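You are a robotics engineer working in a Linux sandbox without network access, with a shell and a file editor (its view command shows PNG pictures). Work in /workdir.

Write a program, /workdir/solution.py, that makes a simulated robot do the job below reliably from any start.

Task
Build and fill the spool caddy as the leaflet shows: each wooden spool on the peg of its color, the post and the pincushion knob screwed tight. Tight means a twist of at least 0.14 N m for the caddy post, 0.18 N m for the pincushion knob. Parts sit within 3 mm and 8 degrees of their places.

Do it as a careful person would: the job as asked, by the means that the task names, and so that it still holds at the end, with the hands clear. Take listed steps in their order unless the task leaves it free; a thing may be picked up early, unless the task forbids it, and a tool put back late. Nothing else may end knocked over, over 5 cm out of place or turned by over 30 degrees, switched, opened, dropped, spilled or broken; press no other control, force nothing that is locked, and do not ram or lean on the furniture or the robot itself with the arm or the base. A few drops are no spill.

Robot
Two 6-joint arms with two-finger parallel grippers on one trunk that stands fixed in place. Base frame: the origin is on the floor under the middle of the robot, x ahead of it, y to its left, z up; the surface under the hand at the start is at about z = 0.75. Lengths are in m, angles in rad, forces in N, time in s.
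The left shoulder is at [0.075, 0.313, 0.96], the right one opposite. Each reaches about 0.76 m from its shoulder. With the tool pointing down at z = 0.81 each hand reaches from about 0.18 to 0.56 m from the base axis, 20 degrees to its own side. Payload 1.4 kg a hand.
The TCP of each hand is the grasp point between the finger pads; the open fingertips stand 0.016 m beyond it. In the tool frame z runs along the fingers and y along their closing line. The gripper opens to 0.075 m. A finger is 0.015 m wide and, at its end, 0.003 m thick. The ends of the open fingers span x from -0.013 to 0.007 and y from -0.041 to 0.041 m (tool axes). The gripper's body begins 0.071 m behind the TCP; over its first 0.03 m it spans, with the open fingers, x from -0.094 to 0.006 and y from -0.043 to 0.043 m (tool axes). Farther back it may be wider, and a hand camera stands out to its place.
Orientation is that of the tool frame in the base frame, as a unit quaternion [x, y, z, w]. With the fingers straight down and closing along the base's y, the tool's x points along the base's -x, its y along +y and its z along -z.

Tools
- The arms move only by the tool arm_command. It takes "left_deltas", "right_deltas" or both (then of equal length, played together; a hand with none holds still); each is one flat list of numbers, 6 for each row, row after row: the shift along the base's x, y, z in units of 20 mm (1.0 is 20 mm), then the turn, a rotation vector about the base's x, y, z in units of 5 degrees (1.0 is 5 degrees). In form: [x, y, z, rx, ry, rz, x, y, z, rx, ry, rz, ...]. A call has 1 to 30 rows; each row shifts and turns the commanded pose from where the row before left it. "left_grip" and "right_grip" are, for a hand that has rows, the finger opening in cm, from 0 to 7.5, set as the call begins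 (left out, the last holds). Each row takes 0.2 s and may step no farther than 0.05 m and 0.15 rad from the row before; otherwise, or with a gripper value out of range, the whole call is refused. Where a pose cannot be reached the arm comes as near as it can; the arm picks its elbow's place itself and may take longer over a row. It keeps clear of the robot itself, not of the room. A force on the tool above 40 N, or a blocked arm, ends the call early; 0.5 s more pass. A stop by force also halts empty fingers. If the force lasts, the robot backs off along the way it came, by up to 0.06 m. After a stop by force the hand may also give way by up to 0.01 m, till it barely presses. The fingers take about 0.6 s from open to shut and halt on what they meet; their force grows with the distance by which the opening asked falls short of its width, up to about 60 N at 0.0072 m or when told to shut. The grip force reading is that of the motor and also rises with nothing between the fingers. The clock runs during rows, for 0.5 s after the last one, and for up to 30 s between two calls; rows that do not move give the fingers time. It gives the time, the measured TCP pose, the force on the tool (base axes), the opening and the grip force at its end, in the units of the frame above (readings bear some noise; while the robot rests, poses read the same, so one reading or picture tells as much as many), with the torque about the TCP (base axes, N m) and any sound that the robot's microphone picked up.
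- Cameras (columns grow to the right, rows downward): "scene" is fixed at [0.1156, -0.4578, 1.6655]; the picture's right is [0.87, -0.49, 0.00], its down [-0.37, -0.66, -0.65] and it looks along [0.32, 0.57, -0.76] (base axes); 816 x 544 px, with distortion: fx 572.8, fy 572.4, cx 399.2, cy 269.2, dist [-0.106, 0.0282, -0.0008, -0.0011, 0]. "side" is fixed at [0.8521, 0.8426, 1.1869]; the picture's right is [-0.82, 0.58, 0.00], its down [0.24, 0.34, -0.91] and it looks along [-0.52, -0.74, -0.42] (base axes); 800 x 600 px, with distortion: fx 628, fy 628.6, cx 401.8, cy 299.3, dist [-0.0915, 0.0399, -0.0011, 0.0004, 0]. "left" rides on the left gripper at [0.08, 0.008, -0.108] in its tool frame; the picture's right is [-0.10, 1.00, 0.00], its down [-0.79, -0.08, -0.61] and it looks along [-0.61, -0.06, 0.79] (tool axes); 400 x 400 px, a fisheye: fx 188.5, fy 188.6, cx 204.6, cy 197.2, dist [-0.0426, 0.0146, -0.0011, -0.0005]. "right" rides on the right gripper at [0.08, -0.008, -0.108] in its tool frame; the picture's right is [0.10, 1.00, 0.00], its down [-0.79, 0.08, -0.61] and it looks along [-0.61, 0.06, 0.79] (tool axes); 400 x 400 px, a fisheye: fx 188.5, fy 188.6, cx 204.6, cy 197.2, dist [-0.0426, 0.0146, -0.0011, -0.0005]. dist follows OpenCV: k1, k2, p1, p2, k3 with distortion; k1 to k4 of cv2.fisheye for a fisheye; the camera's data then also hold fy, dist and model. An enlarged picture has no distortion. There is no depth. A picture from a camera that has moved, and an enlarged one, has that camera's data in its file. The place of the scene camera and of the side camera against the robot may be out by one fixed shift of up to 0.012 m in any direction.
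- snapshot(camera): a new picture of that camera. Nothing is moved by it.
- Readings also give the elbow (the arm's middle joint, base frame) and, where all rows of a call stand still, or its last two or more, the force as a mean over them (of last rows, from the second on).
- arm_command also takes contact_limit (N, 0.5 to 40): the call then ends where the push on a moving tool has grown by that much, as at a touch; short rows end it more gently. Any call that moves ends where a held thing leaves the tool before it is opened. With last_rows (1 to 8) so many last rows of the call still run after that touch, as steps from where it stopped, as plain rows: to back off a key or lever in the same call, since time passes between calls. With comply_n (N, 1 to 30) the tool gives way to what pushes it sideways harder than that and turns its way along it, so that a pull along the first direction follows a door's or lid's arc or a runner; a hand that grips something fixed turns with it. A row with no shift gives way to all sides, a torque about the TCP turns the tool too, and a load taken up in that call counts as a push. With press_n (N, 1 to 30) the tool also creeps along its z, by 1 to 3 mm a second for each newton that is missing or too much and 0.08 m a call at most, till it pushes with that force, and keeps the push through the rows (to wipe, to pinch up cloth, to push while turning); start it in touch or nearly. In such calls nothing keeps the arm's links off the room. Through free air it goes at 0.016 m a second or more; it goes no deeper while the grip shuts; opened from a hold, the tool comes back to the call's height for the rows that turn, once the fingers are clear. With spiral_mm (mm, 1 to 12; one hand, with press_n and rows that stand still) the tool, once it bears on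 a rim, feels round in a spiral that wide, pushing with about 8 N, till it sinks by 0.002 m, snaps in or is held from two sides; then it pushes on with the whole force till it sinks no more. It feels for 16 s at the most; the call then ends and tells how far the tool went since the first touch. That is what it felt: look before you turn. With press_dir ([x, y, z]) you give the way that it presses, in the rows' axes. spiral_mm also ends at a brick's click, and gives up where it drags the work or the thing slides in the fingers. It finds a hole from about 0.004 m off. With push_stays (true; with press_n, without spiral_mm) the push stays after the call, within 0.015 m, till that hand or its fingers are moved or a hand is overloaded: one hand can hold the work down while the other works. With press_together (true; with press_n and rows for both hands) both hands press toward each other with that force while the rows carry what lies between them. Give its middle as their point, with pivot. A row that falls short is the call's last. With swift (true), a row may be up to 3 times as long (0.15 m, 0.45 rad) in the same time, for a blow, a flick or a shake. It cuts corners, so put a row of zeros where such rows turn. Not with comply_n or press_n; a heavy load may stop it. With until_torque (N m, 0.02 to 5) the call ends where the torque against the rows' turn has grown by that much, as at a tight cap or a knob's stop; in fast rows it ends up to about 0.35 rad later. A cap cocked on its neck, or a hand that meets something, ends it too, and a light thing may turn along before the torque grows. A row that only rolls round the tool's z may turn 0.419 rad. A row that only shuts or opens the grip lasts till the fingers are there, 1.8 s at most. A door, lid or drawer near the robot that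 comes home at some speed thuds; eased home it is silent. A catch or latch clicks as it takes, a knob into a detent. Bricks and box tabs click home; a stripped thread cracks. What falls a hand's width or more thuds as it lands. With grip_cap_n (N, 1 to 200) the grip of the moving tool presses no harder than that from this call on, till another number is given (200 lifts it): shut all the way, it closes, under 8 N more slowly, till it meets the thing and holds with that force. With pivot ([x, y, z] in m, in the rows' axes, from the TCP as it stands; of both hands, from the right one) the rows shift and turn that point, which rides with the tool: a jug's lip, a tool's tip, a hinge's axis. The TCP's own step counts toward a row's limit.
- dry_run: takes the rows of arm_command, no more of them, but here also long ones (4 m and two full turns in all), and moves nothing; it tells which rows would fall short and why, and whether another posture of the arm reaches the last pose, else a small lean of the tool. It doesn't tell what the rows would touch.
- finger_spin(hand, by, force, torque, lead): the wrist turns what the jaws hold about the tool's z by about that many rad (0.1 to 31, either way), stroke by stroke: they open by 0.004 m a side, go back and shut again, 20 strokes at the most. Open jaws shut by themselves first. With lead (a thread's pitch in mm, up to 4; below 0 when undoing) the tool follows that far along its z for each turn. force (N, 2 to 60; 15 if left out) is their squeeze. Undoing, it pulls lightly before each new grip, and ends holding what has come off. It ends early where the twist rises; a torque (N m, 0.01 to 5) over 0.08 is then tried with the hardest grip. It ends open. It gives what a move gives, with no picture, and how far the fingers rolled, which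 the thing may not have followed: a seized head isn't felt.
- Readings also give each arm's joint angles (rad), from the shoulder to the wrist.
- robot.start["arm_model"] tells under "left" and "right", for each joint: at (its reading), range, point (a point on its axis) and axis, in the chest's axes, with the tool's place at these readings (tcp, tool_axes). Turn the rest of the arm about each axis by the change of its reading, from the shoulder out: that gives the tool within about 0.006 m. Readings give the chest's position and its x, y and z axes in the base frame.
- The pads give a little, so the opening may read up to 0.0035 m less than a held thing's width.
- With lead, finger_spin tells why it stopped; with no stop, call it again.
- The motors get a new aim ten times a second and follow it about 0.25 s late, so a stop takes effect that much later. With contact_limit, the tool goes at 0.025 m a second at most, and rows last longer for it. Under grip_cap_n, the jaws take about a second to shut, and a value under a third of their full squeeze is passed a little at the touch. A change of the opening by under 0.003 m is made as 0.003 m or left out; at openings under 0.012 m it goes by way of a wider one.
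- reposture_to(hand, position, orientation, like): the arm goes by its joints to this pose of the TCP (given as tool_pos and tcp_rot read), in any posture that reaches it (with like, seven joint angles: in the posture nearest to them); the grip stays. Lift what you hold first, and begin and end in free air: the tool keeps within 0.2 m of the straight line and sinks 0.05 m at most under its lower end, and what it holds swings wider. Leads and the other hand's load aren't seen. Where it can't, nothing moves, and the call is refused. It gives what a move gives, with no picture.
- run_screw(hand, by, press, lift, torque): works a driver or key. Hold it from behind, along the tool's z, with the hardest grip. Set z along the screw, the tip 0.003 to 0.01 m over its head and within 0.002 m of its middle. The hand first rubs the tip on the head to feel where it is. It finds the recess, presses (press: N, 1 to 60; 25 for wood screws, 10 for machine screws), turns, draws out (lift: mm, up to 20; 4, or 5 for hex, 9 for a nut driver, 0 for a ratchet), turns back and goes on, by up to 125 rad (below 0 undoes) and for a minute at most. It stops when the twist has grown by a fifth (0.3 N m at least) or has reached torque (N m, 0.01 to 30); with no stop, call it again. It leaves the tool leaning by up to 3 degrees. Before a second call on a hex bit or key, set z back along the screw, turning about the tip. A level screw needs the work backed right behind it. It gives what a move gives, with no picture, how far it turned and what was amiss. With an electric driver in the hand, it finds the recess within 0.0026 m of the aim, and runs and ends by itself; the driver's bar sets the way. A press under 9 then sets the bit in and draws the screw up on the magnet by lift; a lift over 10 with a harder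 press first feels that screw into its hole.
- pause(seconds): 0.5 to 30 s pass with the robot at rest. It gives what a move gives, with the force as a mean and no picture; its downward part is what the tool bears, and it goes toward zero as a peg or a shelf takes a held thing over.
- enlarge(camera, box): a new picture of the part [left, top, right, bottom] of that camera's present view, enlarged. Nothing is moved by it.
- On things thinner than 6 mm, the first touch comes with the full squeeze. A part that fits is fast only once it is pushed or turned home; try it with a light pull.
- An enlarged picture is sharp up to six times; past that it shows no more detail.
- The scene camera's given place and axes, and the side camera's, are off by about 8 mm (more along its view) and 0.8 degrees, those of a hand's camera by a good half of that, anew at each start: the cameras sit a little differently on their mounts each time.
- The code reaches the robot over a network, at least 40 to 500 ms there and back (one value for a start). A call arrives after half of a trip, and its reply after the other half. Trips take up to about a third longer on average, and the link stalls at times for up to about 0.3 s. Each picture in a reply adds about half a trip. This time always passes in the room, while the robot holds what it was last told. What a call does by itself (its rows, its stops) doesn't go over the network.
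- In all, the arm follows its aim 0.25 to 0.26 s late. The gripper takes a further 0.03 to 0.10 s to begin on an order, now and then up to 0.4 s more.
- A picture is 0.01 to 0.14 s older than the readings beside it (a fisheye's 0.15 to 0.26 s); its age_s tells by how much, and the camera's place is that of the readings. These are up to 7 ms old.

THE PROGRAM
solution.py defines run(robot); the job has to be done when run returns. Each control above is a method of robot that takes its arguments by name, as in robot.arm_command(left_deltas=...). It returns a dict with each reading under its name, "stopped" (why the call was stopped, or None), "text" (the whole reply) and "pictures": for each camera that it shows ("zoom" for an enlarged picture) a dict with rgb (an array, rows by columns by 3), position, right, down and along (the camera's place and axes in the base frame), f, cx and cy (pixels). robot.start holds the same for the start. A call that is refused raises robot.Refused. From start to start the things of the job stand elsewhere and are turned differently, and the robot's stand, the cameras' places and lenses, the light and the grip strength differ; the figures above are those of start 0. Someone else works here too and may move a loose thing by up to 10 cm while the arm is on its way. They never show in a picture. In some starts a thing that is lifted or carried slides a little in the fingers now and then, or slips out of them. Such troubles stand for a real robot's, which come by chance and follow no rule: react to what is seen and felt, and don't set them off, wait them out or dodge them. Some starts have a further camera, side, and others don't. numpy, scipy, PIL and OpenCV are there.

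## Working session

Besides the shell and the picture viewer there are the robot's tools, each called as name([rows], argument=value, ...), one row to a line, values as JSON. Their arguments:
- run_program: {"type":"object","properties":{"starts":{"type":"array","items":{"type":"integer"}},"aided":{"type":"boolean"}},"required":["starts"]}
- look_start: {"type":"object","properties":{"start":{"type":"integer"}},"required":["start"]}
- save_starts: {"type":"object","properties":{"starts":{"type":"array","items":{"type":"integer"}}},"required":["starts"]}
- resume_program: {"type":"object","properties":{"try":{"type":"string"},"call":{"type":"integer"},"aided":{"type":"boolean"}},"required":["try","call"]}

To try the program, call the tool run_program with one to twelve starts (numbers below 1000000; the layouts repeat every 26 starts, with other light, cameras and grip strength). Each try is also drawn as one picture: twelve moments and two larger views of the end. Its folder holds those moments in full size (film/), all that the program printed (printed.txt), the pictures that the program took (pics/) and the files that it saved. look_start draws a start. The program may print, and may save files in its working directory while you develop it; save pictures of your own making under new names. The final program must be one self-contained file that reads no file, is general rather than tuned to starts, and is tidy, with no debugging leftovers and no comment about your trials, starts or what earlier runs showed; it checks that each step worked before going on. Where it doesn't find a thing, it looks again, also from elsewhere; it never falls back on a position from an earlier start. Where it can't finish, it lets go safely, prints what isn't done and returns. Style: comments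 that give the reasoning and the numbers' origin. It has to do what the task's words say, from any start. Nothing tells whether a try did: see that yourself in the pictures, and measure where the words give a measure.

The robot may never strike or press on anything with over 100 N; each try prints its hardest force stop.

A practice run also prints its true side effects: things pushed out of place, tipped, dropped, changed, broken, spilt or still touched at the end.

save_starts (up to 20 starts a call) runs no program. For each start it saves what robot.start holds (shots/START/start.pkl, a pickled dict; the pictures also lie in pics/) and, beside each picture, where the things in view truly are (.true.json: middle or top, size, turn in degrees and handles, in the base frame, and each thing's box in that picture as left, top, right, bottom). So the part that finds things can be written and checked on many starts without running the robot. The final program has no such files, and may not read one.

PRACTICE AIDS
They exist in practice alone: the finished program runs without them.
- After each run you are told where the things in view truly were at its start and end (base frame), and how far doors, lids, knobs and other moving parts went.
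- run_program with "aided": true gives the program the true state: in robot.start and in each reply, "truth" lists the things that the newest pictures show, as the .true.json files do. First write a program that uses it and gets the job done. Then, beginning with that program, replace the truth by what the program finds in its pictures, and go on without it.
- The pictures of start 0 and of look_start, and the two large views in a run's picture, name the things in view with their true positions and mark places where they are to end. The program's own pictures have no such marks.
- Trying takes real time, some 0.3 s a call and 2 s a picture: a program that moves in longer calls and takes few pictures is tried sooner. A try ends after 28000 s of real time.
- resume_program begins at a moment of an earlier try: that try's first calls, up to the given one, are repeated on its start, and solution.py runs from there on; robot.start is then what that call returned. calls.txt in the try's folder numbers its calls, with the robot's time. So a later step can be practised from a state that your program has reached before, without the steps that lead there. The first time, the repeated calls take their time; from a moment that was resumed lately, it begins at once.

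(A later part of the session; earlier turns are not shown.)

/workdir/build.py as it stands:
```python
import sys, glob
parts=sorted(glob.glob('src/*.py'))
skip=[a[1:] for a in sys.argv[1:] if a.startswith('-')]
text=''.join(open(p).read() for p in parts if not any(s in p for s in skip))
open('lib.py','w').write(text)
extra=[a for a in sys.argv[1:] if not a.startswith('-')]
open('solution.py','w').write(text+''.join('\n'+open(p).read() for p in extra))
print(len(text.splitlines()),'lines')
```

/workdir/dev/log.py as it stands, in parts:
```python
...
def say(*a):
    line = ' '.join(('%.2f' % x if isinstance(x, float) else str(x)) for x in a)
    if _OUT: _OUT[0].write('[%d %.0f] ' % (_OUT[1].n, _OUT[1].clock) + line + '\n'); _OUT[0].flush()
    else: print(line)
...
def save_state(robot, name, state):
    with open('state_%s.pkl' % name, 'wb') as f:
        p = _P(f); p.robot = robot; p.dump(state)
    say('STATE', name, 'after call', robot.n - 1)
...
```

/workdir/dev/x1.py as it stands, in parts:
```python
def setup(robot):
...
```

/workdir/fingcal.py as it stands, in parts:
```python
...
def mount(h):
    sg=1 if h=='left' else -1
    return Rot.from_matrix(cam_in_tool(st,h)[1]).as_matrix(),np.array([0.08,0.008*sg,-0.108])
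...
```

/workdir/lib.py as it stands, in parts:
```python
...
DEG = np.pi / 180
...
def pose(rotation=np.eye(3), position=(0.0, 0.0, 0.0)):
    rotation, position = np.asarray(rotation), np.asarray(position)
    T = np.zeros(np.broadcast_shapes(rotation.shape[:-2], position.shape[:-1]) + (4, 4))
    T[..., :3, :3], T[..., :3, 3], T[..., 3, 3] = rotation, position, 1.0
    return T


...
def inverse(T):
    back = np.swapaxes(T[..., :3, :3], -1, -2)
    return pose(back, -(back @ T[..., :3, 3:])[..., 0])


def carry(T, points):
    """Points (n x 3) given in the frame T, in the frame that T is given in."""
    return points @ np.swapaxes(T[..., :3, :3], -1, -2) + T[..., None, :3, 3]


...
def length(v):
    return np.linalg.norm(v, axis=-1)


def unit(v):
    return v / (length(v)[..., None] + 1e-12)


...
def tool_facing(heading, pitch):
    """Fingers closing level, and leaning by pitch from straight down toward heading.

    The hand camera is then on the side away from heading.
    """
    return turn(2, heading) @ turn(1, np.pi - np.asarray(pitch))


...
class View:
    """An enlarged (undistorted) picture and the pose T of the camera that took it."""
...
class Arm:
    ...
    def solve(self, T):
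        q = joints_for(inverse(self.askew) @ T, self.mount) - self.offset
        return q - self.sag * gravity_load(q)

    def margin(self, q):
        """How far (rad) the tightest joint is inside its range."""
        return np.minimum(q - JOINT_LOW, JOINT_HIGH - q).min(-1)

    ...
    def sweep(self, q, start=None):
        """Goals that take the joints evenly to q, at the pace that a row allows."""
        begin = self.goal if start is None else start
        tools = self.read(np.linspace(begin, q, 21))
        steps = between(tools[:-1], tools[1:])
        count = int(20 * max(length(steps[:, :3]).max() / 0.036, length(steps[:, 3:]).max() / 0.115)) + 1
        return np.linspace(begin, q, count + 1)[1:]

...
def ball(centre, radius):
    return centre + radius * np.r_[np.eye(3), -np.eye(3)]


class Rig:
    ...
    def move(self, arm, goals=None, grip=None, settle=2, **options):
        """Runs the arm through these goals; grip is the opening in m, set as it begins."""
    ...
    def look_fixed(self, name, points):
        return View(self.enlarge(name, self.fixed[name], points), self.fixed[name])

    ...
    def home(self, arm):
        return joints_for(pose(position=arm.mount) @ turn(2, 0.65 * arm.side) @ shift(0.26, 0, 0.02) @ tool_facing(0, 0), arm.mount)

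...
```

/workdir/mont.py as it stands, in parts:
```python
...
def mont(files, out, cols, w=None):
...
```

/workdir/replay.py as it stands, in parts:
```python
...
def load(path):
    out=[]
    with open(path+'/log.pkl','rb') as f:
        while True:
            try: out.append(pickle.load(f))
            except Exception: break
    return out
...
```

View /workdir/v/scenes.png

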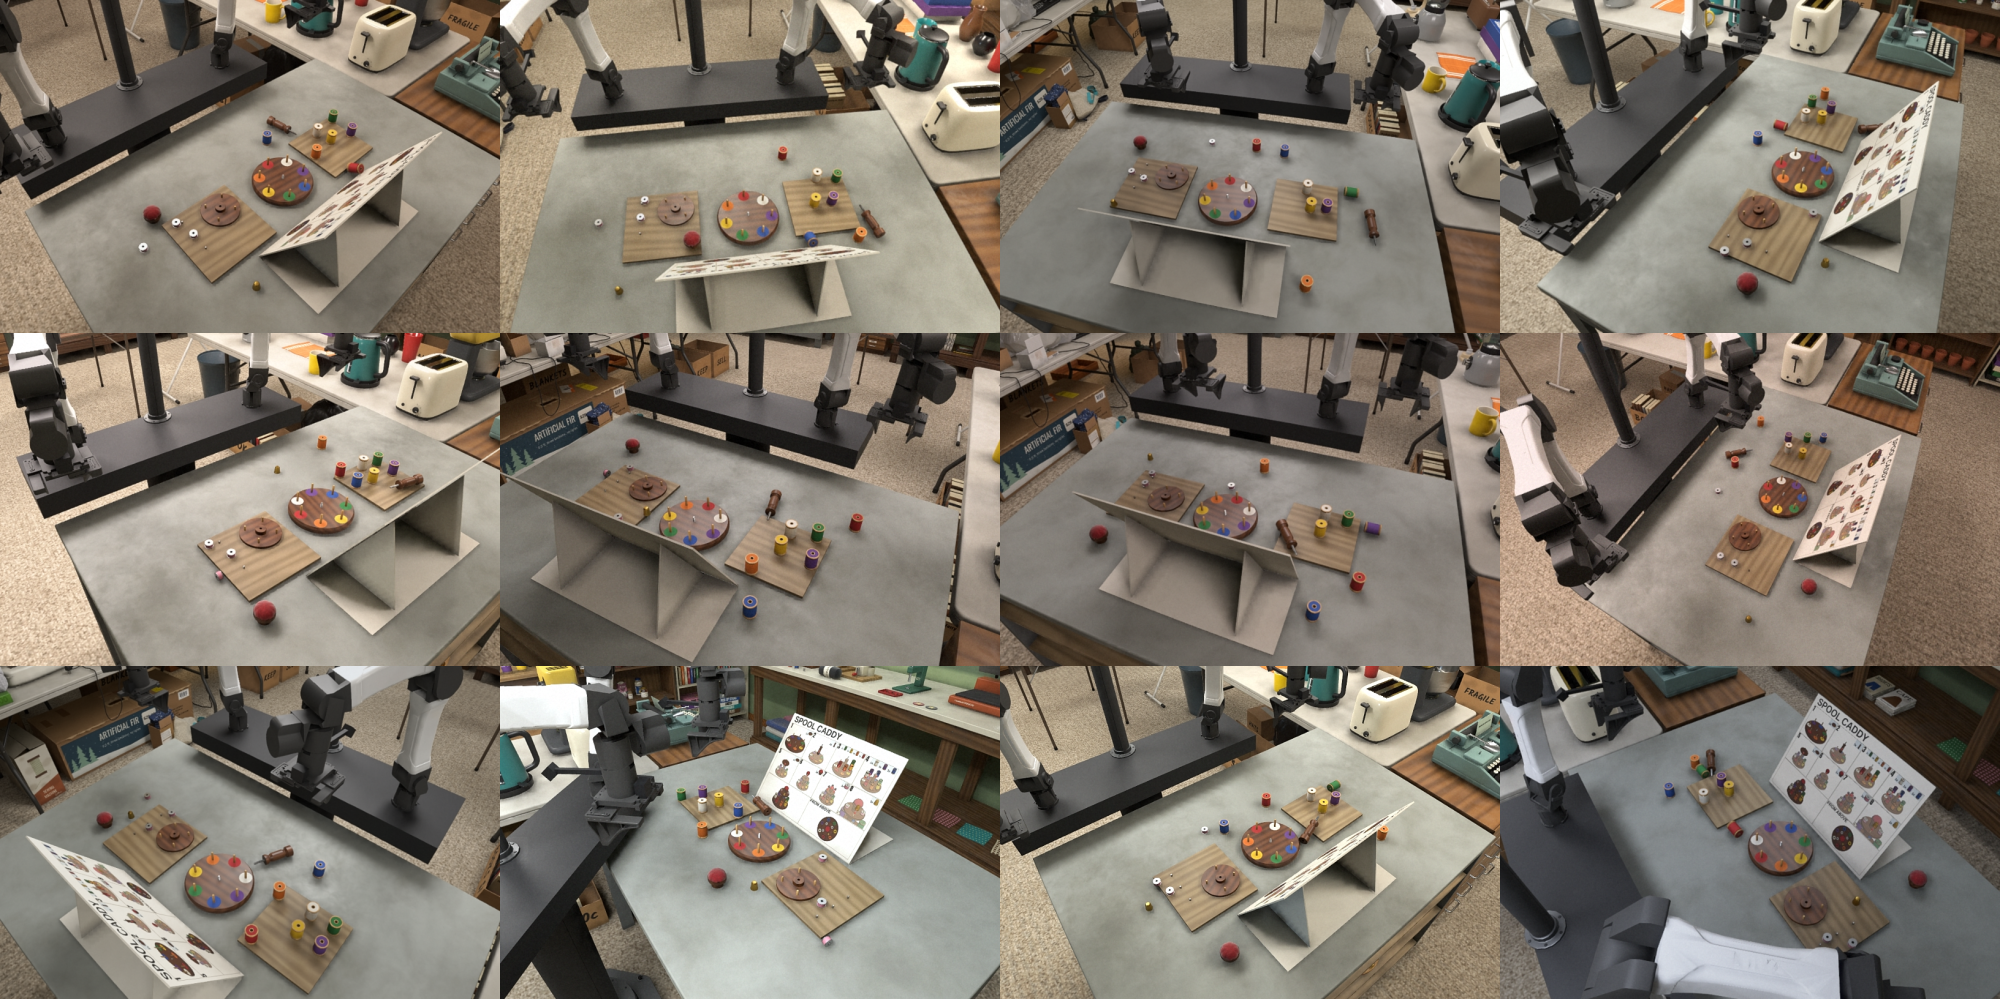

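```bash
cd /workdir && cat > dev/x5.py <<'E'
def survey_stand(arm, point, base):
    toward = point - arm.mount
    heading, pitch, distance, high, wide = np.random.default_rng(0).uniform(
        [-30 * DEG, -10 * DEG, 0.3, 0.3, -0.2], [30 * DEG, 60 * DEG, 0.55, 0.45, 0.2], (3000, 5)).T
    cameras = tool_facing(np.arctan2(toward[1], toward[0]) + heading, pitch) @ arm.camera
    sight = (cameras[:, :3, :3] @ unit(np.c_[wide, -high, np.ones_like(wide)])[..., None])[..., 0]
    tools = pose(cameras[:, :3, :3], point - distance[:, None] * sight) @ inverse(arm.camera)
    q = arm.solve(tools)
    hand = carry(tools, np.array([(0, 0, 0.02), (0.1, 0, -0.11), (-0.1, 0, -0.08)])) - base[:3, 3]
    ok = (arm.margin(q) > 0.05) & (hand[..., 2].min(1) > 0.16) & ((hand @ base[:3, 1]).max(1) < 0.02) & (tools[:, 0, 3] > 0.25) & (np.abs(tools[:, 1, 3]) < 0.52)
    if not ok.any(): return None
    cost = distance + 0.15 * np.abs(sight[:, 2] + 0.8) + 0.05 * np.abs(heading)
    return q[np.where(ok, cost, 9).argmin()]
@logged
def run(robot):
    rig, base = setup(robot); rig.calibration = None; save_state(robot, 'cal', (rig, base))
    out = []
    def keep(kind, cam, v, **k): out.append(dict(kind=kind, cam=cam, png=cv2.imencode('.png', v.rgb)[1], f=v.f, centre=v.centre, T=v.T, covered=cv2.imencode('.png', (v.covered * 255).astype(np.uint8))[1], **k))
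    things = {}
    def truth():
        return {(t['name'], tuple(t['centre'])): t for t in last['truth']}
    orig = robot.put; last = {}
    def put(name, k, r):
        last['truth'] = r.get('truth', []); orig(name, k, r)
    robot.put = put
    patches = [base[:3, 3] + (x, y, 0) for y in (0.44, 0.22, 0, -0.22, -0.44) for x in (-0.2, 0, 0.2)]
    patches = [p for p in patches if min(length(p[:2] - a.mount[:2]) for a in rig.arms) < 0.8]
    def corners(p): return p + np.array([(x, y, z) for x in (-0.125, 0.125) for y in (-0.135, 0.135) for z in (0, 0.04)])
    def closeups(cam, look, p, T):
        for key, t in T.items():
            c = np.array(t['centre'])
            if t['size'][0] < 0.15 and (np.abs(c - p)[:2] <= (0.1, 0.11)).all():
                keep('close', cam, look(ball(c + np.random.uniform(-0.006, 0.006, 3), max(t['size']) / 2 + 0.03)), thing=t, truth=list(truth().values()))
    for p in patches:
        look = lambda pts: rig.look_fixed('scene', pts)
        v = look(corners(p)); T = truth(); keep('wide', 'scene', v, patch=p, truth=list(T.values())); closeups('scene', look, p, T)
    for arm in rig.arms:
        mine = [p for p in patches if (p[1] > 0.0) == (arm.side > 0)]
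        for p in mine:
            q = survey_stand(arm, p, base)
            if q is None: say('no stand', p); continue
            rig.move(arm, arm.sweep(q), settle=2)
            look = lambda pts: rig.look(arm, pts)
            v = look(corners(p)); T = truth(); keep('wide', arm.name, v, patch=p, truth=list(T.values())); closeups(arm.name, look, p, T)
            if abs(p[1] - base[1, 3]) < 0.25 and p[0] > base[0, 3] - 0.01:
                keep('leaflet', arm.name, look(carry(base, np.array([(x, y, z) for x in (-0.3, 0.3) for y, z in ((0.06, 0), (0.4, 0.3))]))))
        rig.move(arm, arm.sweep(rig.home(arm)), settle=0)
    pickle.dump((base, out), open('views.pkl', 'wb'))
E
python3 build.py dev/log.py dev/x1.py dev/x5.py
```

```text
746 lines
```

run_program(starts=[1,2,3,5,7,8,9,12,14,15], aided=true)

```text
start 1: the program ran to its end; ended at 129 s after 130 calls; force stops 0; side effects: none; picture: runs/014_start1/film.png
truly, at the start (base frame, m): caddy base middle [0.533, 0.143, 0.775], turned -94.0 degrees; green wooden spool middle [0.457, 0.459, 0.779], turned 105.0 degrees; white wooden spool middle [0.47, 0.365, 0.779], turned 180.0 degrees; red wooden spool middle [0.648, 0.33, 0.773], turned 113.0 degrees; purple wooden spool middle [0.54, 0.451, 0.779], turned 20.0 degrees; yellow wooden spool middle [0.519, 0.375, 0.779], turned -1.0 degrees; blue wooden spool middle [0.382, 0.226, 0.77], turned 91.0 degrees; orange wooden spool middle [0.531, 0.288, 0.779], turned -90.0 degrees; upper caddy tier middle [0.498, -0.055, 0.769], turned -90.0 degrees; pink-wound steel bobbin middle [0.459, -0.169, 0.765], turned 145.0 degrees; pink-wound steel bobbin middle [0.515, -0.155, 0.765], turned 180.0 degrees; pink-wound steel bobbin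 middle [0.461, -0.27, 0.756], turned 41.0 degrees; brass thimble middle [0.718, -0.128, 0.761], turned -116.0 degrees; caddy post middle [0.373, 0.307, 0.764], turned -76.0 degrees; pincushion knob middle [0.399, -0.203, 0.772], turned -70.0 degrees; spool board middle [0.53, 0.365, 0.754], turned -90.0 degrees
truly, at the end (base frame, m): caddy base middle [0.533, 0.143, 0.775], turned -94.0 degrees; green wooden spool middle [0.457, 0.459, 0.779], turned 105.0 degrees; white wooden spool middle [0.47, 0.365, 0.779], turned 180.0 degrees; red wooden spool middle [0.648, 0.33, 0.773], turned 113.0 degrees; purple wooden spool middle [0.54, 0.451, 0.779], turned 20.0 degrees; yellow wooden spool middle [0.519, 0.375, 0.779], turned -1.0 degrees; blue wooden spool middle [0.382, 0.226, 0.77], turned 91.0 degrees; orange wooden spool middle [0.531, 0.288, 0.779], turned -90.0 degrees; upper caddy tier middle [0.498, -0.055, 0.769], turned -90.0 degrees; pink-wound steel bobbin middle [0.459, -0.169, 0.765], turned 145.0 degrees; pink-wound steel bobbin middle [0.515, -0.155, 0.765], turned 180.0 degrees; pink-wound steel bobbin middle [0.461, -0.27, 0.756], turned 41.0 degrees; brass thimble middle [0.718, -0.128, 0.761], turned -116.0 degrees; caddy post middle [0.373, 0.307, 0.764], turned -76.0 degrees; pincushion knob middle [0.399, -0.203, 0.772], turned -70.0 degrees; spool board middle [0.53, 0.365, 0.754], turned -90.0 degrees

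start 2: the program ran to its end; ended at 127 s after 130 calls; force stops 0; side effects: none; picture: runs/014_start2/film.png
truly, at the start (base frame, m): caddy base middle [0.548, 0.098, 0.775], turned -86.0 degrees; green wooden spool middle [0.453, 0.385, 0.779], turned 154.0 degrees; white wooden spool middle [0.441, 0.324, 0.779], turned 154.0 degrees; red wooden spool middle [0.332, 0.242, 0.77], turned -31.0 degrees; purple wooden spool middle [0.532, 0.348, 0.779], turned -164.0 degrees; yellow wooden spool middle [0.531, 0.295, 0.779], turned 15.0 degrees; blue wooden spool middle [0.646, 0.254, 0.772], turned 73.0 degrees; orange wooden spool middle [0.654, 0.392, 0.77], turned 94.0 degrees; upper caddy tier middle [0.498, -0.105, 0.769], turned -90.0 degrees; pink-wound steel bobbin middle [0.456, -0.195, 0.765], turned 88.0 degrees; pink-wound steel bobbin middle [0.515, -0.205, 0.765], turned -180.0 degrees; pink-wound steel bobbin middle [0.514, -0.327, 0.756], turned 112.0 degrees; brass thimble middle [0.719, -0.254, 0.761], turned 137.0 degrees; caddy post middle [0.608, 0.442, 0.764], turned 106.0 degrees; pincushion knob middle [0.611, -0.062, 0.781], turned -54.0 degrees; spool board middle [0.53, 0.315, 0.754], turned -90.0 degrees
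truly, at the end (base frame, m): caddy base middle [0.548, 0.098, 0.775], turned -86.0 degrees; green wooden spool middle [0.453, 0.385, 0.779], turned 154.0 degrees; white wooden spool middle [0.441, 0.324, 0.779], turned 154.0 degrees; red wooden spool middle [0.332, 0.242, 0.77], turned -31.0 degrees; purple wooden spool middle [0.532, 0.348, 0.779], turned -164.0 degrees; yellow wooden spool middle [0.531, 0.295, 0.779], turned 15.0 degrees; blue wooden spool middle [0.646, 0.254, 0.772], turned 73.0 degrees; orange wooden spool middle [0.654, 0.392, 0.77], turned 94.0 degrees; upper caddy tier middle [0.498, -0.105, 0.769], turned -90.0 degrees; pink-wound steel bobbin middle [0.456, -0.195, 0.765], turned 88.0 degrees; pink-wound steel bobbin middle [0.515, -0.205, 0.765], turned -180.0 degrees; pink-wound steel bobbin middle [0.514, -0.327, 0.756], turned 112.0 degrees; brass thimble middle [0.719, -0.254, 0.761], turned 137.0 degrees; caddy post middle [0.608, 0.442, 0.764], turned 106.0 degrees; pincushion knob middle [0.611, -0.062, 0.781], turned -54.0 degrees; spool board middle [0.53, 0.315, 0.754], turned -90.0 degrees

start 3: the program ran to its end; ended at 136 s after 130 calls; force stops 0; side effects: none; picture: runs/014_start3/film.png
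truly, at the start (base frame, m): caddy base middle [0.549, 0.089, 0.775], turned -83.0 degrees; green wooden spool middle [0.45, 0.449, 0.764], turned 0.0 degrees; white wooden spool middle [0.47, 0.315, 0.779], turned 180.0 degrees; red wooden spool middle [0.311, 0.132, 0.77], turned 20.0 degrees; purple wooden spool middle [0.53, 0.375, 0.779], turned 180.0 degrees; yellow wooden spool middle [0.535, 0.33, 0.779], turned -88.0 degrees; blue wooden spool middle [0.32, 0.229, 0.77], turned -173.0 degrees; orange wooden spool middle [0.768, 0.338, 0.77], turned 170.0 degrees; upper caddy tier middle [0.498, -0.105, 0.769], turned -90.0 degrees; pink-wound steel bobbin middle [0.506, -0.24, 0.765], turned 119.0 degrees; pink-wound steel bobbin middle [0.525, -0.189, 0.765], turned -132.0 degrees; pink-wound steel bobbin middle [0.31, -0.027, 0.756], turned -35.0 degrees; brass thimble middle [0.637, -0.237, 0.77], turned -13.0 degrees; caddy post middle [0.57, 0.507, 0.764], turned 87.0 degrees; pincushion knob middle [0.377, -0.268, 0.772], turned 75.0 degrees; bobbin board middle [0.54, -0.145, 0.758], turned -90.0 degrees
truly, at the end (base frame, m): caddy base middle [0.549, 0.089, 0.775], turned -83.0 degrees; green wooden spool middle [0.45, 0.449, 0.764], turned 0.0 degrees; white wooden spool middle [0.47, 0.315, 0.779], turned 180.0 degrees; red wooden spool middle [0.311, 0.132, 0.77], turned 20.0 degrees; purple wooden spool middle [0.53, 0.375, 0.779], turned 180.0 degrees; yellow wooden spool middle [0.535, 0.33, 0.779], turned -88.0 degrees; blue wooden spool middle [0.32, 0.229, 0.77], turned -173.0 degrees; orange wooden spool middle [0.768, 0.338, 0.77], turned 170.0 degrees; upper caddy tier middle [0.498, -0.105, 0.769], turned -90.0 degrees;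 pink-wound steel bobbin middle [0.506, -0.24, 0.765], turned 119.0 degrees; pink-wound steel bobbin middle [0.525, -0.189, 0.765], turned -132.0 degrees; pink-wound steel bobbin middle [0.31, -0.027, 0.756], turned -35.0 degrees; brass thimble middle [0.637, -0.237, 0.77], turned -13.0 degrees; caddy post middle [0.57, 0.507, 0.764], turned 87.0 degrees; pincushion knob middle [0.377, -0.268, 0.772], turned 75.0 degrees; spool board middle [0.53, 0.315, 0.754], turned -90.0 degrees

start 5: the program ran to its end; ended at 163 s after 130 calls; force stops 0; side effects: none; picture: runs/014_start5/film.png
truly, at the start (base frame, m): caddy base middle [0.55, 0.078, 0.775], turned -88.0 degrees; green wooden spool middle [0.463, 0.401, 0.779], turned -176.0 degrees; white wooden spool middle [0.47, 0.315, 0.779], turned -180.0 degrees; red wooden spool middle [0.411, 0.248, 0.764], turned -91.0 degrees; purple wooden spool middle [0.532, 0.395, 0.779], turned 12.0 degrees; yellow wooden spool middle [0.521, 0.328, 0.779], turned -142.0 degrees; blue wooden spool middle [0.376, 0.15, 0.77], turned -135.0 degrees; orange wooden spool middle [0.483, 0.482, 0.77], turned -178.0 degrees; upper caddy tier middle [0.498, -0.105, 0.769], turned -90.0 degrees; pink-wound steel bobbin middle [0.479, -0.249, 0.765], turned -79.0 degrees; pink-wound steel bobbin middle [0.515, -0.205, 0.765], turned 180.0 degrees; pink-wound steel bobbin middle [0.624, -0.05, 0.765], turned -145.0 degrees; brass thimble middle [0.697, -0.17, 0.761], turned 1.0 degrees; caddy post middle [0.69, 0.374, 0.764], turned 125.0 degrees; pincushion knob middle [0.564, -0.302, 0.772], turned 157.0 degrees; spool board middle [0.53, 0.315, 0.754], turned -90.0 degrees
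truly, at the end (base frame, m): caddy base middle [0.55, 0.078, 0.775], turned -88.0 degrees; green wooden spool middle [0.463, 0.401, 0.779], turned -176.0 degrees; white wooden spool middle [0.47, 0.315, 0.779], turned -180.0 degrees; red wooden spool middle [0.411, 0.248, 0.764], turned -91.0 degrees; purple wooden spool middle [0.532, 0.395, 0.779], turned 12.0 degrees; yellow wooden spool middle [0.521, 0.328, 0.779], turned -142.0 degrees; blue wooden spool middle [0.376, 0.15, 0.77], turned -135.0 degrees; orange wooden spool middle [0.483, 0.482, 0.77], turned -178.0 degrees; upper caddy tier middle [0.498, -0.105, 0.769], turned -90.0 degrees; pink-wound steel bobbin middle [0.479, -0.249, 0.765], turned -79.0 degrees; pink-wound steel bobbin middle [0.515, -0.205, 0.765], turned 180.0 degrees; pink-wound steel bobbin middle [0.624, -0.05, 0.765], turned -145.0 degrees; brass thimble middle [0.697, -0.17, 0.761], turned 1.0 degrees; caddy post middle [0.69, 0.374, 0.764], turned 125.0 degrees; pincushion knob middle [0.564, -0.302, 0.772], turned 157.0 degrees; spool board middle [0.53, 0.315, 0.754], turned -90.0 degrees

start 7: the program ran to its end; ended at 123 s after 121 calls; force stops 0; side effects: none; picture: runs/014_start7/film.png
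truly, at the start (base frame, m): caddy base middle [0.522, 0.18, 0.775], turned -8.0 degrees; green wooden spool middle [0.47, 0.475, 0.779], turned 180.0 degrees; white wooden spool middle [0.456, 0.422, 0.779], turned 65.0 degrees; red wooden spool middle [0.441, 0.339, 0.779], turned 49.0 degrees; purple wooden spool middle [0.53, 0.475, 0.779], turned 180.0 degrees; yellow wooden spool middle [0.519, 0.394, 0.779], turned -140.0 degrees; blue wooden spool middle [0.506, 0.338, 0.779], turned -73.0 degrees; orange wooden spool middle [0.284, 0.422, 0.77], turned 84.0 degrees; upper caddy tier middle [0.498, -0.005, 0.769], turned -90.0 degrees; pink-wound steel bobbin middle [0.458, -0.13, 0.765], turned -22.0 degrees; pink-wound steel bobbin middle [0.515, -0.105, 0.765], turned -180.0 degrees; pink-wound steel bobbin middle [0.55, -0.163, 0.76], turned 177.0 degrees; brass thimble middle [0.306, 0.21, 0.761], turned -53.0 degrees; caddy post middle [0.594, 0.449, 0.773], turned -105.0 degrees; pincushion knob middle [0.694, -0.149, 0.772], turned -153.0 degrees; spool board middle [0.53, 0.415, 0.754], turned -90.0 degrees
truly, at the end (base frame, m): caddy base middle [0.522, 0.18, 0.775], turned -8.0 degrees; green wooden spool middle [0.47, 0.475, 0.779], turned 180.0 degrees; white wooden spool middle [0.456, 0.422, 0.779], turned 65.0 degrees; red wooden spool middle [0.441, 0.339, 0.779], turned 49.0 degrees; purple wooden spool middle [0.53, 0.475, 0.779], turned 180.0 degrees; yellow wooden spool middle [0.519, 0.394, 0.779], turned -140.0 degrees; blue wooden spool middle [0.506, 0.338, 0.779], turned -73.0 degrees; orange wooden spool middle [0.284, 0.422, 0.77], turned 84.0 degrees; upper caddy tier middle [0.498, -0.005, 0.769], turned -90.0 degrees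; pink-wound steel bobbin middle [0.458, -0.13, 0.765], turned -22.0 degrees; pink-wound steel bobbin middle [0.515, -0.105, 0.765], turned -180.0 degrees; pink-wound steel bobbin middle [0.55, -0.163, 0.76], turned 177.0 degrees; brass thimble middle [0.306, 0.21, 0.761], turned -53.0 degrees; caddy post middle [0.594, 0.449, 0.773], turned -105.0 degrees; pincushion knob middle [0.694, -0.149, 0.772], turned -153.0 degrees; bobbin board middle [0.54, -0.045, 0.758], turned -90.0 degrees

start 8: the program ran to its end; ended at 168 s after 130 calls; force stops 0; side effects: none; picture: runs/014_start8/film.png
truly, at the start (base frame, m): caddy base middle [0.552, 0.139, 0.775], turned -90.0 degrees; green wooden spool middle [0.45, 0.426, 0.779], turned 28.0 degrees; white wooden spool middle [0.47, 0.365, 0.779], turned 180.0 degrees; red wooden spool middle [0.358, 0.498, 0.77], turned -51.0 degrees; purple wooden spool middle [0.536, 0.443, 0.779], turned 14.0 degrees; yellow wooden spool middle [0.53, 0.365, 0.779], turned 180.0 degrees; blue wooden spool middle [0.708, 0.378, 0.77], turned -35.0 degrees; orange wooden spool middle [0.613, 0.333, 0.779], turned -136.0 degrees; upper caddy tier middle [0.498, -0.055, 0.769], turned -90.0 degrees; pink-wound steel bobbin middle [0.498, -0.215, 0.76], turned 7.0 degrees; pink-wound steel bobbin middle [0.446, -0.168, 0.765], turned 159.0 degrees; pink-wound steel bobbin middle [0.632, -0.041, 0.765], turned -173.0 degrees; brass thimble middle [0.579, 0.009, 0.77], turned 42.0 degrees; caddy post middle [0.397, 0.282, 0.764], turned 102.0 degrees; pincushion knob middle [0.352, -0.241, 0.772], turned -168.0 degrees; spool board middle [0.53, 0.365, 0.754], turned -90.0 degrees
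truly, at the end (base frame, m): caddy base middle [0.552, 0.139, 0.775], turned -90.0 degrees; green wooden spool middle [0.45, 0.426, 0.779], turned 28.0 degrees; white wooden spool middle [0.47, 0.365, 0.779], turned 180.0 degrees; red wooden spool middle [0.358, 0.498, 0.77], turned -51.0 degrees; purple wooden spool middle [0.536, 0.443, 0.779], turned 14.0 degrees; yellow wooden spool middle [0.53, 0.365, 0.779], turned 180.0 degrees; blue wooden spool middle [0.708, 0.378, 0.77], turned -35.0 degrees; orange wooden spool middle [0.613, 0.333, 0.779], turned -136.0 degrees; upper caddy tier middle [0.498, -0.055, 0.769], turned -90.0 degrees; pink-wound steel bobbin middle [0.498, -0.215, 0.76], turned 7.0 degrees; pink-wound steel bobbin middle [0.446, -0.168, 0.765], turned 159.0 degrees; pink-wound steel bobbin middle [0.632, -0.041, 0.765], turned -173.0 degrees; brass thimble middle [0.579, 0.009, 0.77], turned 42.0 degrees; caddy post middle [0.397, 0.282, 0.764], turned 102.0 degrees; pincushion knob middle [0.352, -0.241, 0.772], turned -168.0 degrees; spool board middle [0.53, 0.365, 0.754], turned -90.0 degrees

start 9: the program ran to its end; ended at 169 s after 130 calls; force stops 0; side effects: none; picture: runs/014_start9/film.png
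truly, at the start (base frame, m): caddy base middle [0.546, 0.125, 0.775], turned -97.0 degrees; green wooden spool middle [0.463, 0.439, 0.779], turned 179.0 degrees; white wooden spool middle [0.461, 0.379, 0.779], turned 179.0 degrees; red wooden spool middle [0.648, 0.49, 0.77], turned -100.0 degrees; purple wooden spool middle [0.459, 0.507, 0.764], turned -179.0 degrees; yellow wooden spool middle [0.521, 0.377, 0.779], turned 179.0 degrees; blue wooden spool middle [0.753, 0.41, 0.77], turned 105.0 degrees; orange wooden spool middle [0.302, 0.156, 0.77], turned 117.0 degrees; upper caddy tier middle [0.538, -0.064, 0.769], turned -20.0 degrees; pink-wound steel bobbin middle [0.451, -0.165, 0.765], turned 52.0 degrees; pink-wound steel bobbin middle [0.501, -0.158, 0.765], turned 16.0 degrees; pink-wound steel bobbin middle [0.415, 0.089, 0.756], turned 36.0 degrees; brass thimble middle [0.368, -0.226, 0.761], turned 156.0 degrees; caddy post middle [0.575, 0.308, 0.773], turned 36.0 degrees; pincushion knob middle [0.729, -0.154, 0.772], turned -160.0 degrees; bobbin board middle [0.54, -0.095, 0.758], turned -90.0 degrees
truly, at the end (base frame, m): caddy base middle [0.546, 0.125, 0.775], turned -97.0 degrees; green wooden spool middle [0.463, 0.439, 0.779], turned 179.0 degrees; white wooden spool middle [0.461, 0.379, 0.779], turned 179.0 degrees; red wooden spool middle [0.648, 0.49, 0.77], turned -100.0 degrees; purple wooden spool middle [0.459, 0.507, 0.764], turned -179.0 degrees; yellow wooden spool middle [0.521, 0.377, 0.779], turned 179.0 degrees; blue wooden spool middle [0.753, 0.41, 0.77], turned 105.0 degrees; orange wooden spool middle [0.302, 0.156, 0.77], turned 117.0 degrees; upper caddy tier middle [0.538, -0.064, 0.769], turned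 -20.0 degrees; pink-wound steel bobbin middle [0.451, -0.165, 0.765], turned 52.0 degrees; pink-wound steel bobbin middle [0.501, -0.158, 0.765], turned 16.0 degrees; pink-wound steel bobbin middle [0.415, 0.089, 0.756], turned 36.0 degrees; brass thimble middle [0.368, -0.226, 0.761], turned 156.0 degrees; caddy post middle [0.575, 0.308, 0.773], turned 36.0 degrees; pincushion knob middle [0.729, -0.154, 0.772], turned -160.0 degrees; spool board middle [0.521, 0.377, 0.754], turned -91.0 degrees

start 12: the program ran to its end; ended at 136 s after 128 calls; force stops 0; side effects: none; picture: runs/014_start12/film.png
truly, at the start (base frame, m): caddy base middle [0.52, 0.293, 0.775], turned -45.0 degrees; green wooden spool middle [0.23, 0.478, 0.77], turned 175.0 degrees; white wooden spool middle [0.322, 0.414, 0.779], turned -135.0 degrees; red wooden spool middle [0.428, 0.571, 0.77], turned -132.0 degrees; purple wooden spool middle [0.299, 0.494, 0.779], turned 43.0 degrees; yellow wooden spool middle [0.364, 0.456, 0.779], turned -135.0 degrees; blue wooden spool middle [0.437, 0.406, 0.779], turned 122.0 degrees; orange wooden spool middle [0.354, 0.299, 0.77], turned 138.0 degrees; upper caddy tier middle [0.639, 0.136, 0.769], turned -45.0 degrees; pink-wound steel bobbin middle [0.709, -0.019, 0.76], turned -144.0 degrees; pink-wound steel bobbin middle [0.695, 0.083, 0.765], turned -124.0 degrees; pink-wound steel bobbin middle [0.696, 0.242, 0.765], turned -122.0 degrees; brass thimble middle [0.534, 0.116, 0.761], turned -63.0 degrees; caddy post middle [0.493, 0.482, 0.764], turned 35.0 degrees; pincushion knob middle [0.444, 0.113, 0.772], turned -111.0 degrees; spool board middle [0.364, 0.456, 0.754], turned -45.0 degrees
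truly, at the end (base frame, m): caddy base middle [0.52, 0.293, 0.775], turned -45.0 degrees; green wooden spool middle [0.23, 0.478, 0.77], turned 175.0 degrees; white wooden spool middle [0.322, 0.414, 0.779], turned -135.0 degrees; red wooden spool middle [0.428, 0.571, 0.77], turned -132.0 degrees; purple wooden spool middle [0.299, 0.494, 0.779], turned 43.0 degrees; yellow wooden spool middle [0.364, 0.456, 0.779], turned -135.0 degrees; blue wooden spool middle [0.437, 0.406, 0.779], turned 122.0 degrees; orange wooden spool middle [0.354, 0.299, 0.77], turned 138.0 degrees; upper caddy tier middle [0.639, 0.136, 0.769], turned -45.0 degrees; pink-wound steel bobbin middle [0.709, -0.019, 0.76], turned -144.0 degrees; pink-wound steel bobbin middle [0.695, 0.083, 0.765], turned -124.0 degrees; pink-wound steel bobbin middle [0.696, 0.242, 0.765], turned -122.0 degrees; brass thimble middle [0.534, 0.116, 0.761], turned -63.0 degrees; caddy post middle [0.493, 0.482, 0.764], turned 35.0 degrees; pincushion knob middle [0.444, 0.113, 0.772], turned -111.0 degrees; spool board middle [0.364, 0.456, 0.754], turned -45.0 degrees

start 14: the program ran to its end; ended at 196 s after 130 calls; force stops 0; side effects: none; picture: runs/014_start14/film.png
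truly, at the start (base frame, m): caddy base middle [0.546, -0.03, 0.775], turned -86.0 degrees; green wooden spool middle [0.506, 0.338, 0.764], turned 2.0 degrees; white wooden spool middle [0.453, 0.228, 0.779], turned 126.0 degrees; red wooden spool middle [0.473, 0.085, 0.764], turned -177.0 degrees; purple wooden spool middle [0.529, 0.258, 0.779], turned -172.0 degrees; yellow wooden spool middle [0.53, 0.215, 0.779], turned 180.0 degrees; blue wooden spool middle [0.381, 0.312, 0.77], turned -172.0 degrees; orange wooden spool middle [0.502, 0.38, 0.77], turned -10.0 degrees; upper caddy tier middle [0.498, -0.205, 0.769], turned -90.0 degrees; pink-wound steel bobbin middle [0.488, -0.301, 0.765], turned -30.0 degrees; pink-wound steel bobbin middle [0.529, -0.343, 0.765], turned 12.0 degrees; pink-wound steel bobbin middle [0.477, -0.368, 0.756], turned 115.0 degrees; brass thimble middle [0.609, -0.265, 0.77], turned 96.0 degrees; caddy post middle [0.544, 0.352, 0.764], turned -24.0 degrees; pincushion knob middle [0.781, -0.304, 0.772], turned 45.0 degrees; spool board middle [0.53, 0.215, 0.754], turned -90.0 degrees
truly, at the end (base frame, m): caddy base middle [0.546, -0.03, 0.775], turned -86.0 degrees; green wooden spool middle [0.506, 0.338, 0.764], turned 2.0 degrees; white wooden spool middle [0.453, 0.228, 0.779], turned 126.0 degrees; red wooden spool middle [0.473, 0.085, 0.764], turned -177.0 degrees; purple wooden spool middle [0.529, 0.258, 0.779], turned -172.0 degrees; yellow wooden spool middle [0.53, 0.215, 0.779], turned 180.0 degrees; blue wooden spool middle [0.381, 0.312, 0.77], turned -172.0 degrees; orange wooden spool middle [0.502, 0.38, 0.77], turned -10.0 degrees; upper caddy tier middle [0.498, -0.205, 0.769], turned -90.0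 degrees; pink-wound steel bobbin middle [0.488, -0.301, 0.765], turned -30.0 degrees; pink-wound steel bobbin middle [0.529, -0.343, 0.765], turned 12.0 degrees; pink-wound steel bobbin middle [0.477, -0.368, 0.756], turned 115.0 degrees; brass thimble middle [0.609, -0.265, 0.77], turned 96.0 degrees; caddy post middle [0.544, 0.352, 0.764], turned -24.0 degrees; pincushion knob middle [0.781, -0.304, 0.772], turned 45.0 degrees; bobbin board middle [0.54, -0.245, 0.758], turned -90.0 degrees

start 15: the program ran to its end; ended at 163 s after 130 calls; force stops 0; side effects: none; picture: runs/014_start15/film.png
truly, at the start (base frame, m): caddy base middle [0.517, 0.115, 0.775], turned -89.0 degrees; green wooden spool middle [0.518, 0.453, 0.779], turned -14.0 degrees; white wooden spool middle [0.47, 0.356, 0.779], turned -39.0 degrees; red wooden spool middle [0.59, 0.409, 0.779], turned 97.0 degrees; purple wooden spool middle [0.458, 0.447, 0.779], turned -92.0 degrees; yellow wooden spool middle [0.53, 0.365, 0.779], turned -180.0 degrees; blue wooden spool middle [0.478, 0.287, 0.779], turned 74.0 degrees; orange wooden spool middle [0.656, 0.348, 0.764], turned -88.0 degrees; upper caddy tier middle [0.507, -0.065, 0.769], turned 96.0 degrees; pink-wound steel bobbin middle [0.465, -0.155, 0.765], turned -180.0 degrees; pink-wound steel bobbin middle [0.525, -0.166, 0.765], turned 43.0 degrees; pink-wound steel bobbin middle [0.611, -0.118, 0.765], turned -127.0 degrees; brass thimble middle [0.359, -0.227, 0.761], turned 111.0 degrees; caddy post middle [0.602, 0.473, 0.771], turned 55.0 degrees; pincushion knob middle [0.706, -0.18, 0.772], turned -123.0 degrees; spool board middle [0.53, 0.365, 0.754], turned -90.0 degrees
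truly, at the end (base frame, m): caddy base middle [0.517, 0.115, 0.775], turned -89.0 degrees; green wooden spool middle [0.518, 0.453, 0.779], turned -14.0 degrees; white wooden spool middle [0.47, 0.356, 0.779], turned -39.0 degrees; red wooden spool middle [0.59, 0.409, 0.779], turned 97.0 degrees; purple wooden spool middle [0.458, 0.447, 0.779], turned -92.0 degrees; yellow wooden spool middle [0.53, 0.365, 0.779], turned -180.0 degrees; blue wooden spool middle [0.478, 0.287, 0.779], turned 74.0 degrees; orange wooden spool middle [0.656, 0.348, 0.764], turned -88.0 degrees; upper caddy tier middle [0.507, -0.065, 0.769], turned 96.0 degrees; pink-wound steel bobbin middle [0.465, -0.155, 0.765], turned -180.0 degrees; pink-wound steel bobbin middle [0.525, -0.166, 0.765], turned 43.0 degrees; pink-wound steel bobbin middle [0.611, -0.118, 0.765], turned -127.0 degrees; brass thimble middle [0.359, -0.227, 0.761], turned 111.0 degrees; caddy post middle [0.602, 0.473, 0.771], turned 55.0 degrees; pincushion knob middle [0.706, -0.18, 0.772], turned -123.0 degrees; spool board middle [0.53, 0.365, 0.754], turned -90.0 degrees
```

```bash
cd /workdir
for n in 1 2 3 5 7 8 9 12 14 15; do echo "== $n"; grep -E "scene base|\] base|rms|no stand|real time|Trace|\] scene|\] side" runs/014_start$n/say.txt | cut -c1-150; done
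cat > views.py <<'E'
import pickle,cv2,numpy as np
import lib
def views(n,run='014'):
    base,out=pickle.load(open(f'runs/{run}_start{n}/views.pkl','rb'))
    for o in out:
        v=lib.View(dict(rgb=cv2.imdecode(o['png'],1),f=o['f'],cx=o['centre'][0],cy=o['centre'][1]),o['T']); v.covered=cv2.imdecode(o['covered'],0).astype(np.float32)/255; o['v']=v
    return base,out
STARTS=[1,2,3,5,7,8,9,12,14,15]
E
python3 - <<'E'
import os,sys; os.chdir('/workdir'); sys.path.insert(0,'.')
from views import *; from mont import mont
b,o=views(8)
mont([x['v'].rgb[...,::-1].copy() for x in o if x['cam']!='scene'],'v/a.png',7,270)
E
```

```text
== 1
[4 4] scene base [521.9  140.69 758.44] -94.13 0.88
[48 73] base [518.95 140.69 751.35] -94.57 [0.533, 0.143, 0.775]
[48 73] n 16 rms [1.15 1.18 0.93 0.54 0.63 2.96]
[49 73] scene 0.89
[50 73] side 0.89
[131 129] real time 237.56
== 2
[4 4] scene base [566.86  89.02 753.43] -86.33 0.87
[48 76] base [547.64  95.38 751.24] -86.72 [0.548, 0.098, 0.775]
[48 76] n 18 rms [1.02 1.28 0.76 0.52 0.51 0.32]
[49 76] scene 0.89
[50 76] side 0.89
[131 127] real time 252.11
== 3
[4 5] scene base [550.52  90.16 739.4 ] -82.37 0.85
[48 79] base [540.11  89.44 751.43] -82.49 [0.549, 0.089, 0.775]
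[48 79] n 18 rms [0.72 0.47 0.79 0.4  0.4  0.33]
[49 79] scene 0.87
[50 79] side 0.86
[131 136] real time 263.60
== 5
[4 5] scene base [555.38  82.99 766.04] -88.23 0.85
[48 88] base [551.57  78.14 750.44] -87.67 [0.55, 0.078, 0.775]
[48 88] n 18 rms [0.59 0.42 0.63 0.25 0.43 0.42]
[49 88] scene 0.89
[50 88] side 0.70
[131 163] real time 265.85
== 7
[4 4] scene base [510.63 192.95 769.39] -8.12 0.89
[48 73] base [513.3  185.38 750.49] -7.73 [0.522, 0.18, 0.775]
[48 73] n 18 rms [1.71 1.43 0.72 0.59 0.4  1.09]
[49 73] scene 0.90
[50 73] side 0.53
[79 73] no stand [0.31 0.63 0.75]
[79 73] no stand [0.51 0.63 0.75]
[79 73] no stand [0.71 0.63 0.75]
[79 73] no stand [0.31 0.41 0.75]
[122 122] real time 223.30
== 8
[4 4] scene base [543.15 123.54 762.73] -89.68 0.85
[48 89] base [548.55 136.57 750.38] -89.68 [0.552, 0.139, 0.775]
[48 89] n 18 rms [0.76 0.36 0.53 0.34 0.26 0.36]
[49 89] scene 0.87
[50 89] side 0.85
[131 168] real time 268.44
== 9
[4 6] scene base [537.01 126.21 757.79] -96.96 0.79
[48 94] base [540.37 126.76 750.69] -96.79 [0.546, 0.125, 0.775]
[48 94] n 18 rms [0.55 0.49 0.47 0.26 0.45 0.32]
[49 94] scene 0.82
[50 94] side 0.84
[131 168] real time 258.78
== 12
[4 6] scene base [526.22 308.11 762.37] -45.40 0.92
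[48 81] base [521.79 302.75 750.05] -44.29 [0.52, 0.293, 0.775]
[48 81] n 18 rms [0.44 0.46 0.58 0.33 0.37 0.39]
[49 81] scene 0.94
[50 81] side 0.89
[83 94] no stand [0.72 0.74 0.75]
[129 136] real time 260.35
== 14
[4 4] scene base [546.55 -12.62 751.86] -84.63 0.86
[48 102] base [538.82 -22.59 751.  ] -85.16 [0.546, -0.03, 0.775]
[48 102] n 16 rms [0.73 0.91 0.79 0.38 0.4  0.2 ]
[49 102] scene 0.87
[50 102] side 0.86
[131 196] real time 274.25
== 15
[4 4] scene base [510.57 122.77 751.73] -89.00 0.88
[48 90] base [516.91 115.55 750.77] -89.18 [0.517, 0.115, 0.775]
[48 90] n 17 rms [0.91 0.51 0.7  0.52 0.32 0.34]
[49 90] scene 0.89
[50 90] side 0.89
[131 163] real time 287.63
```

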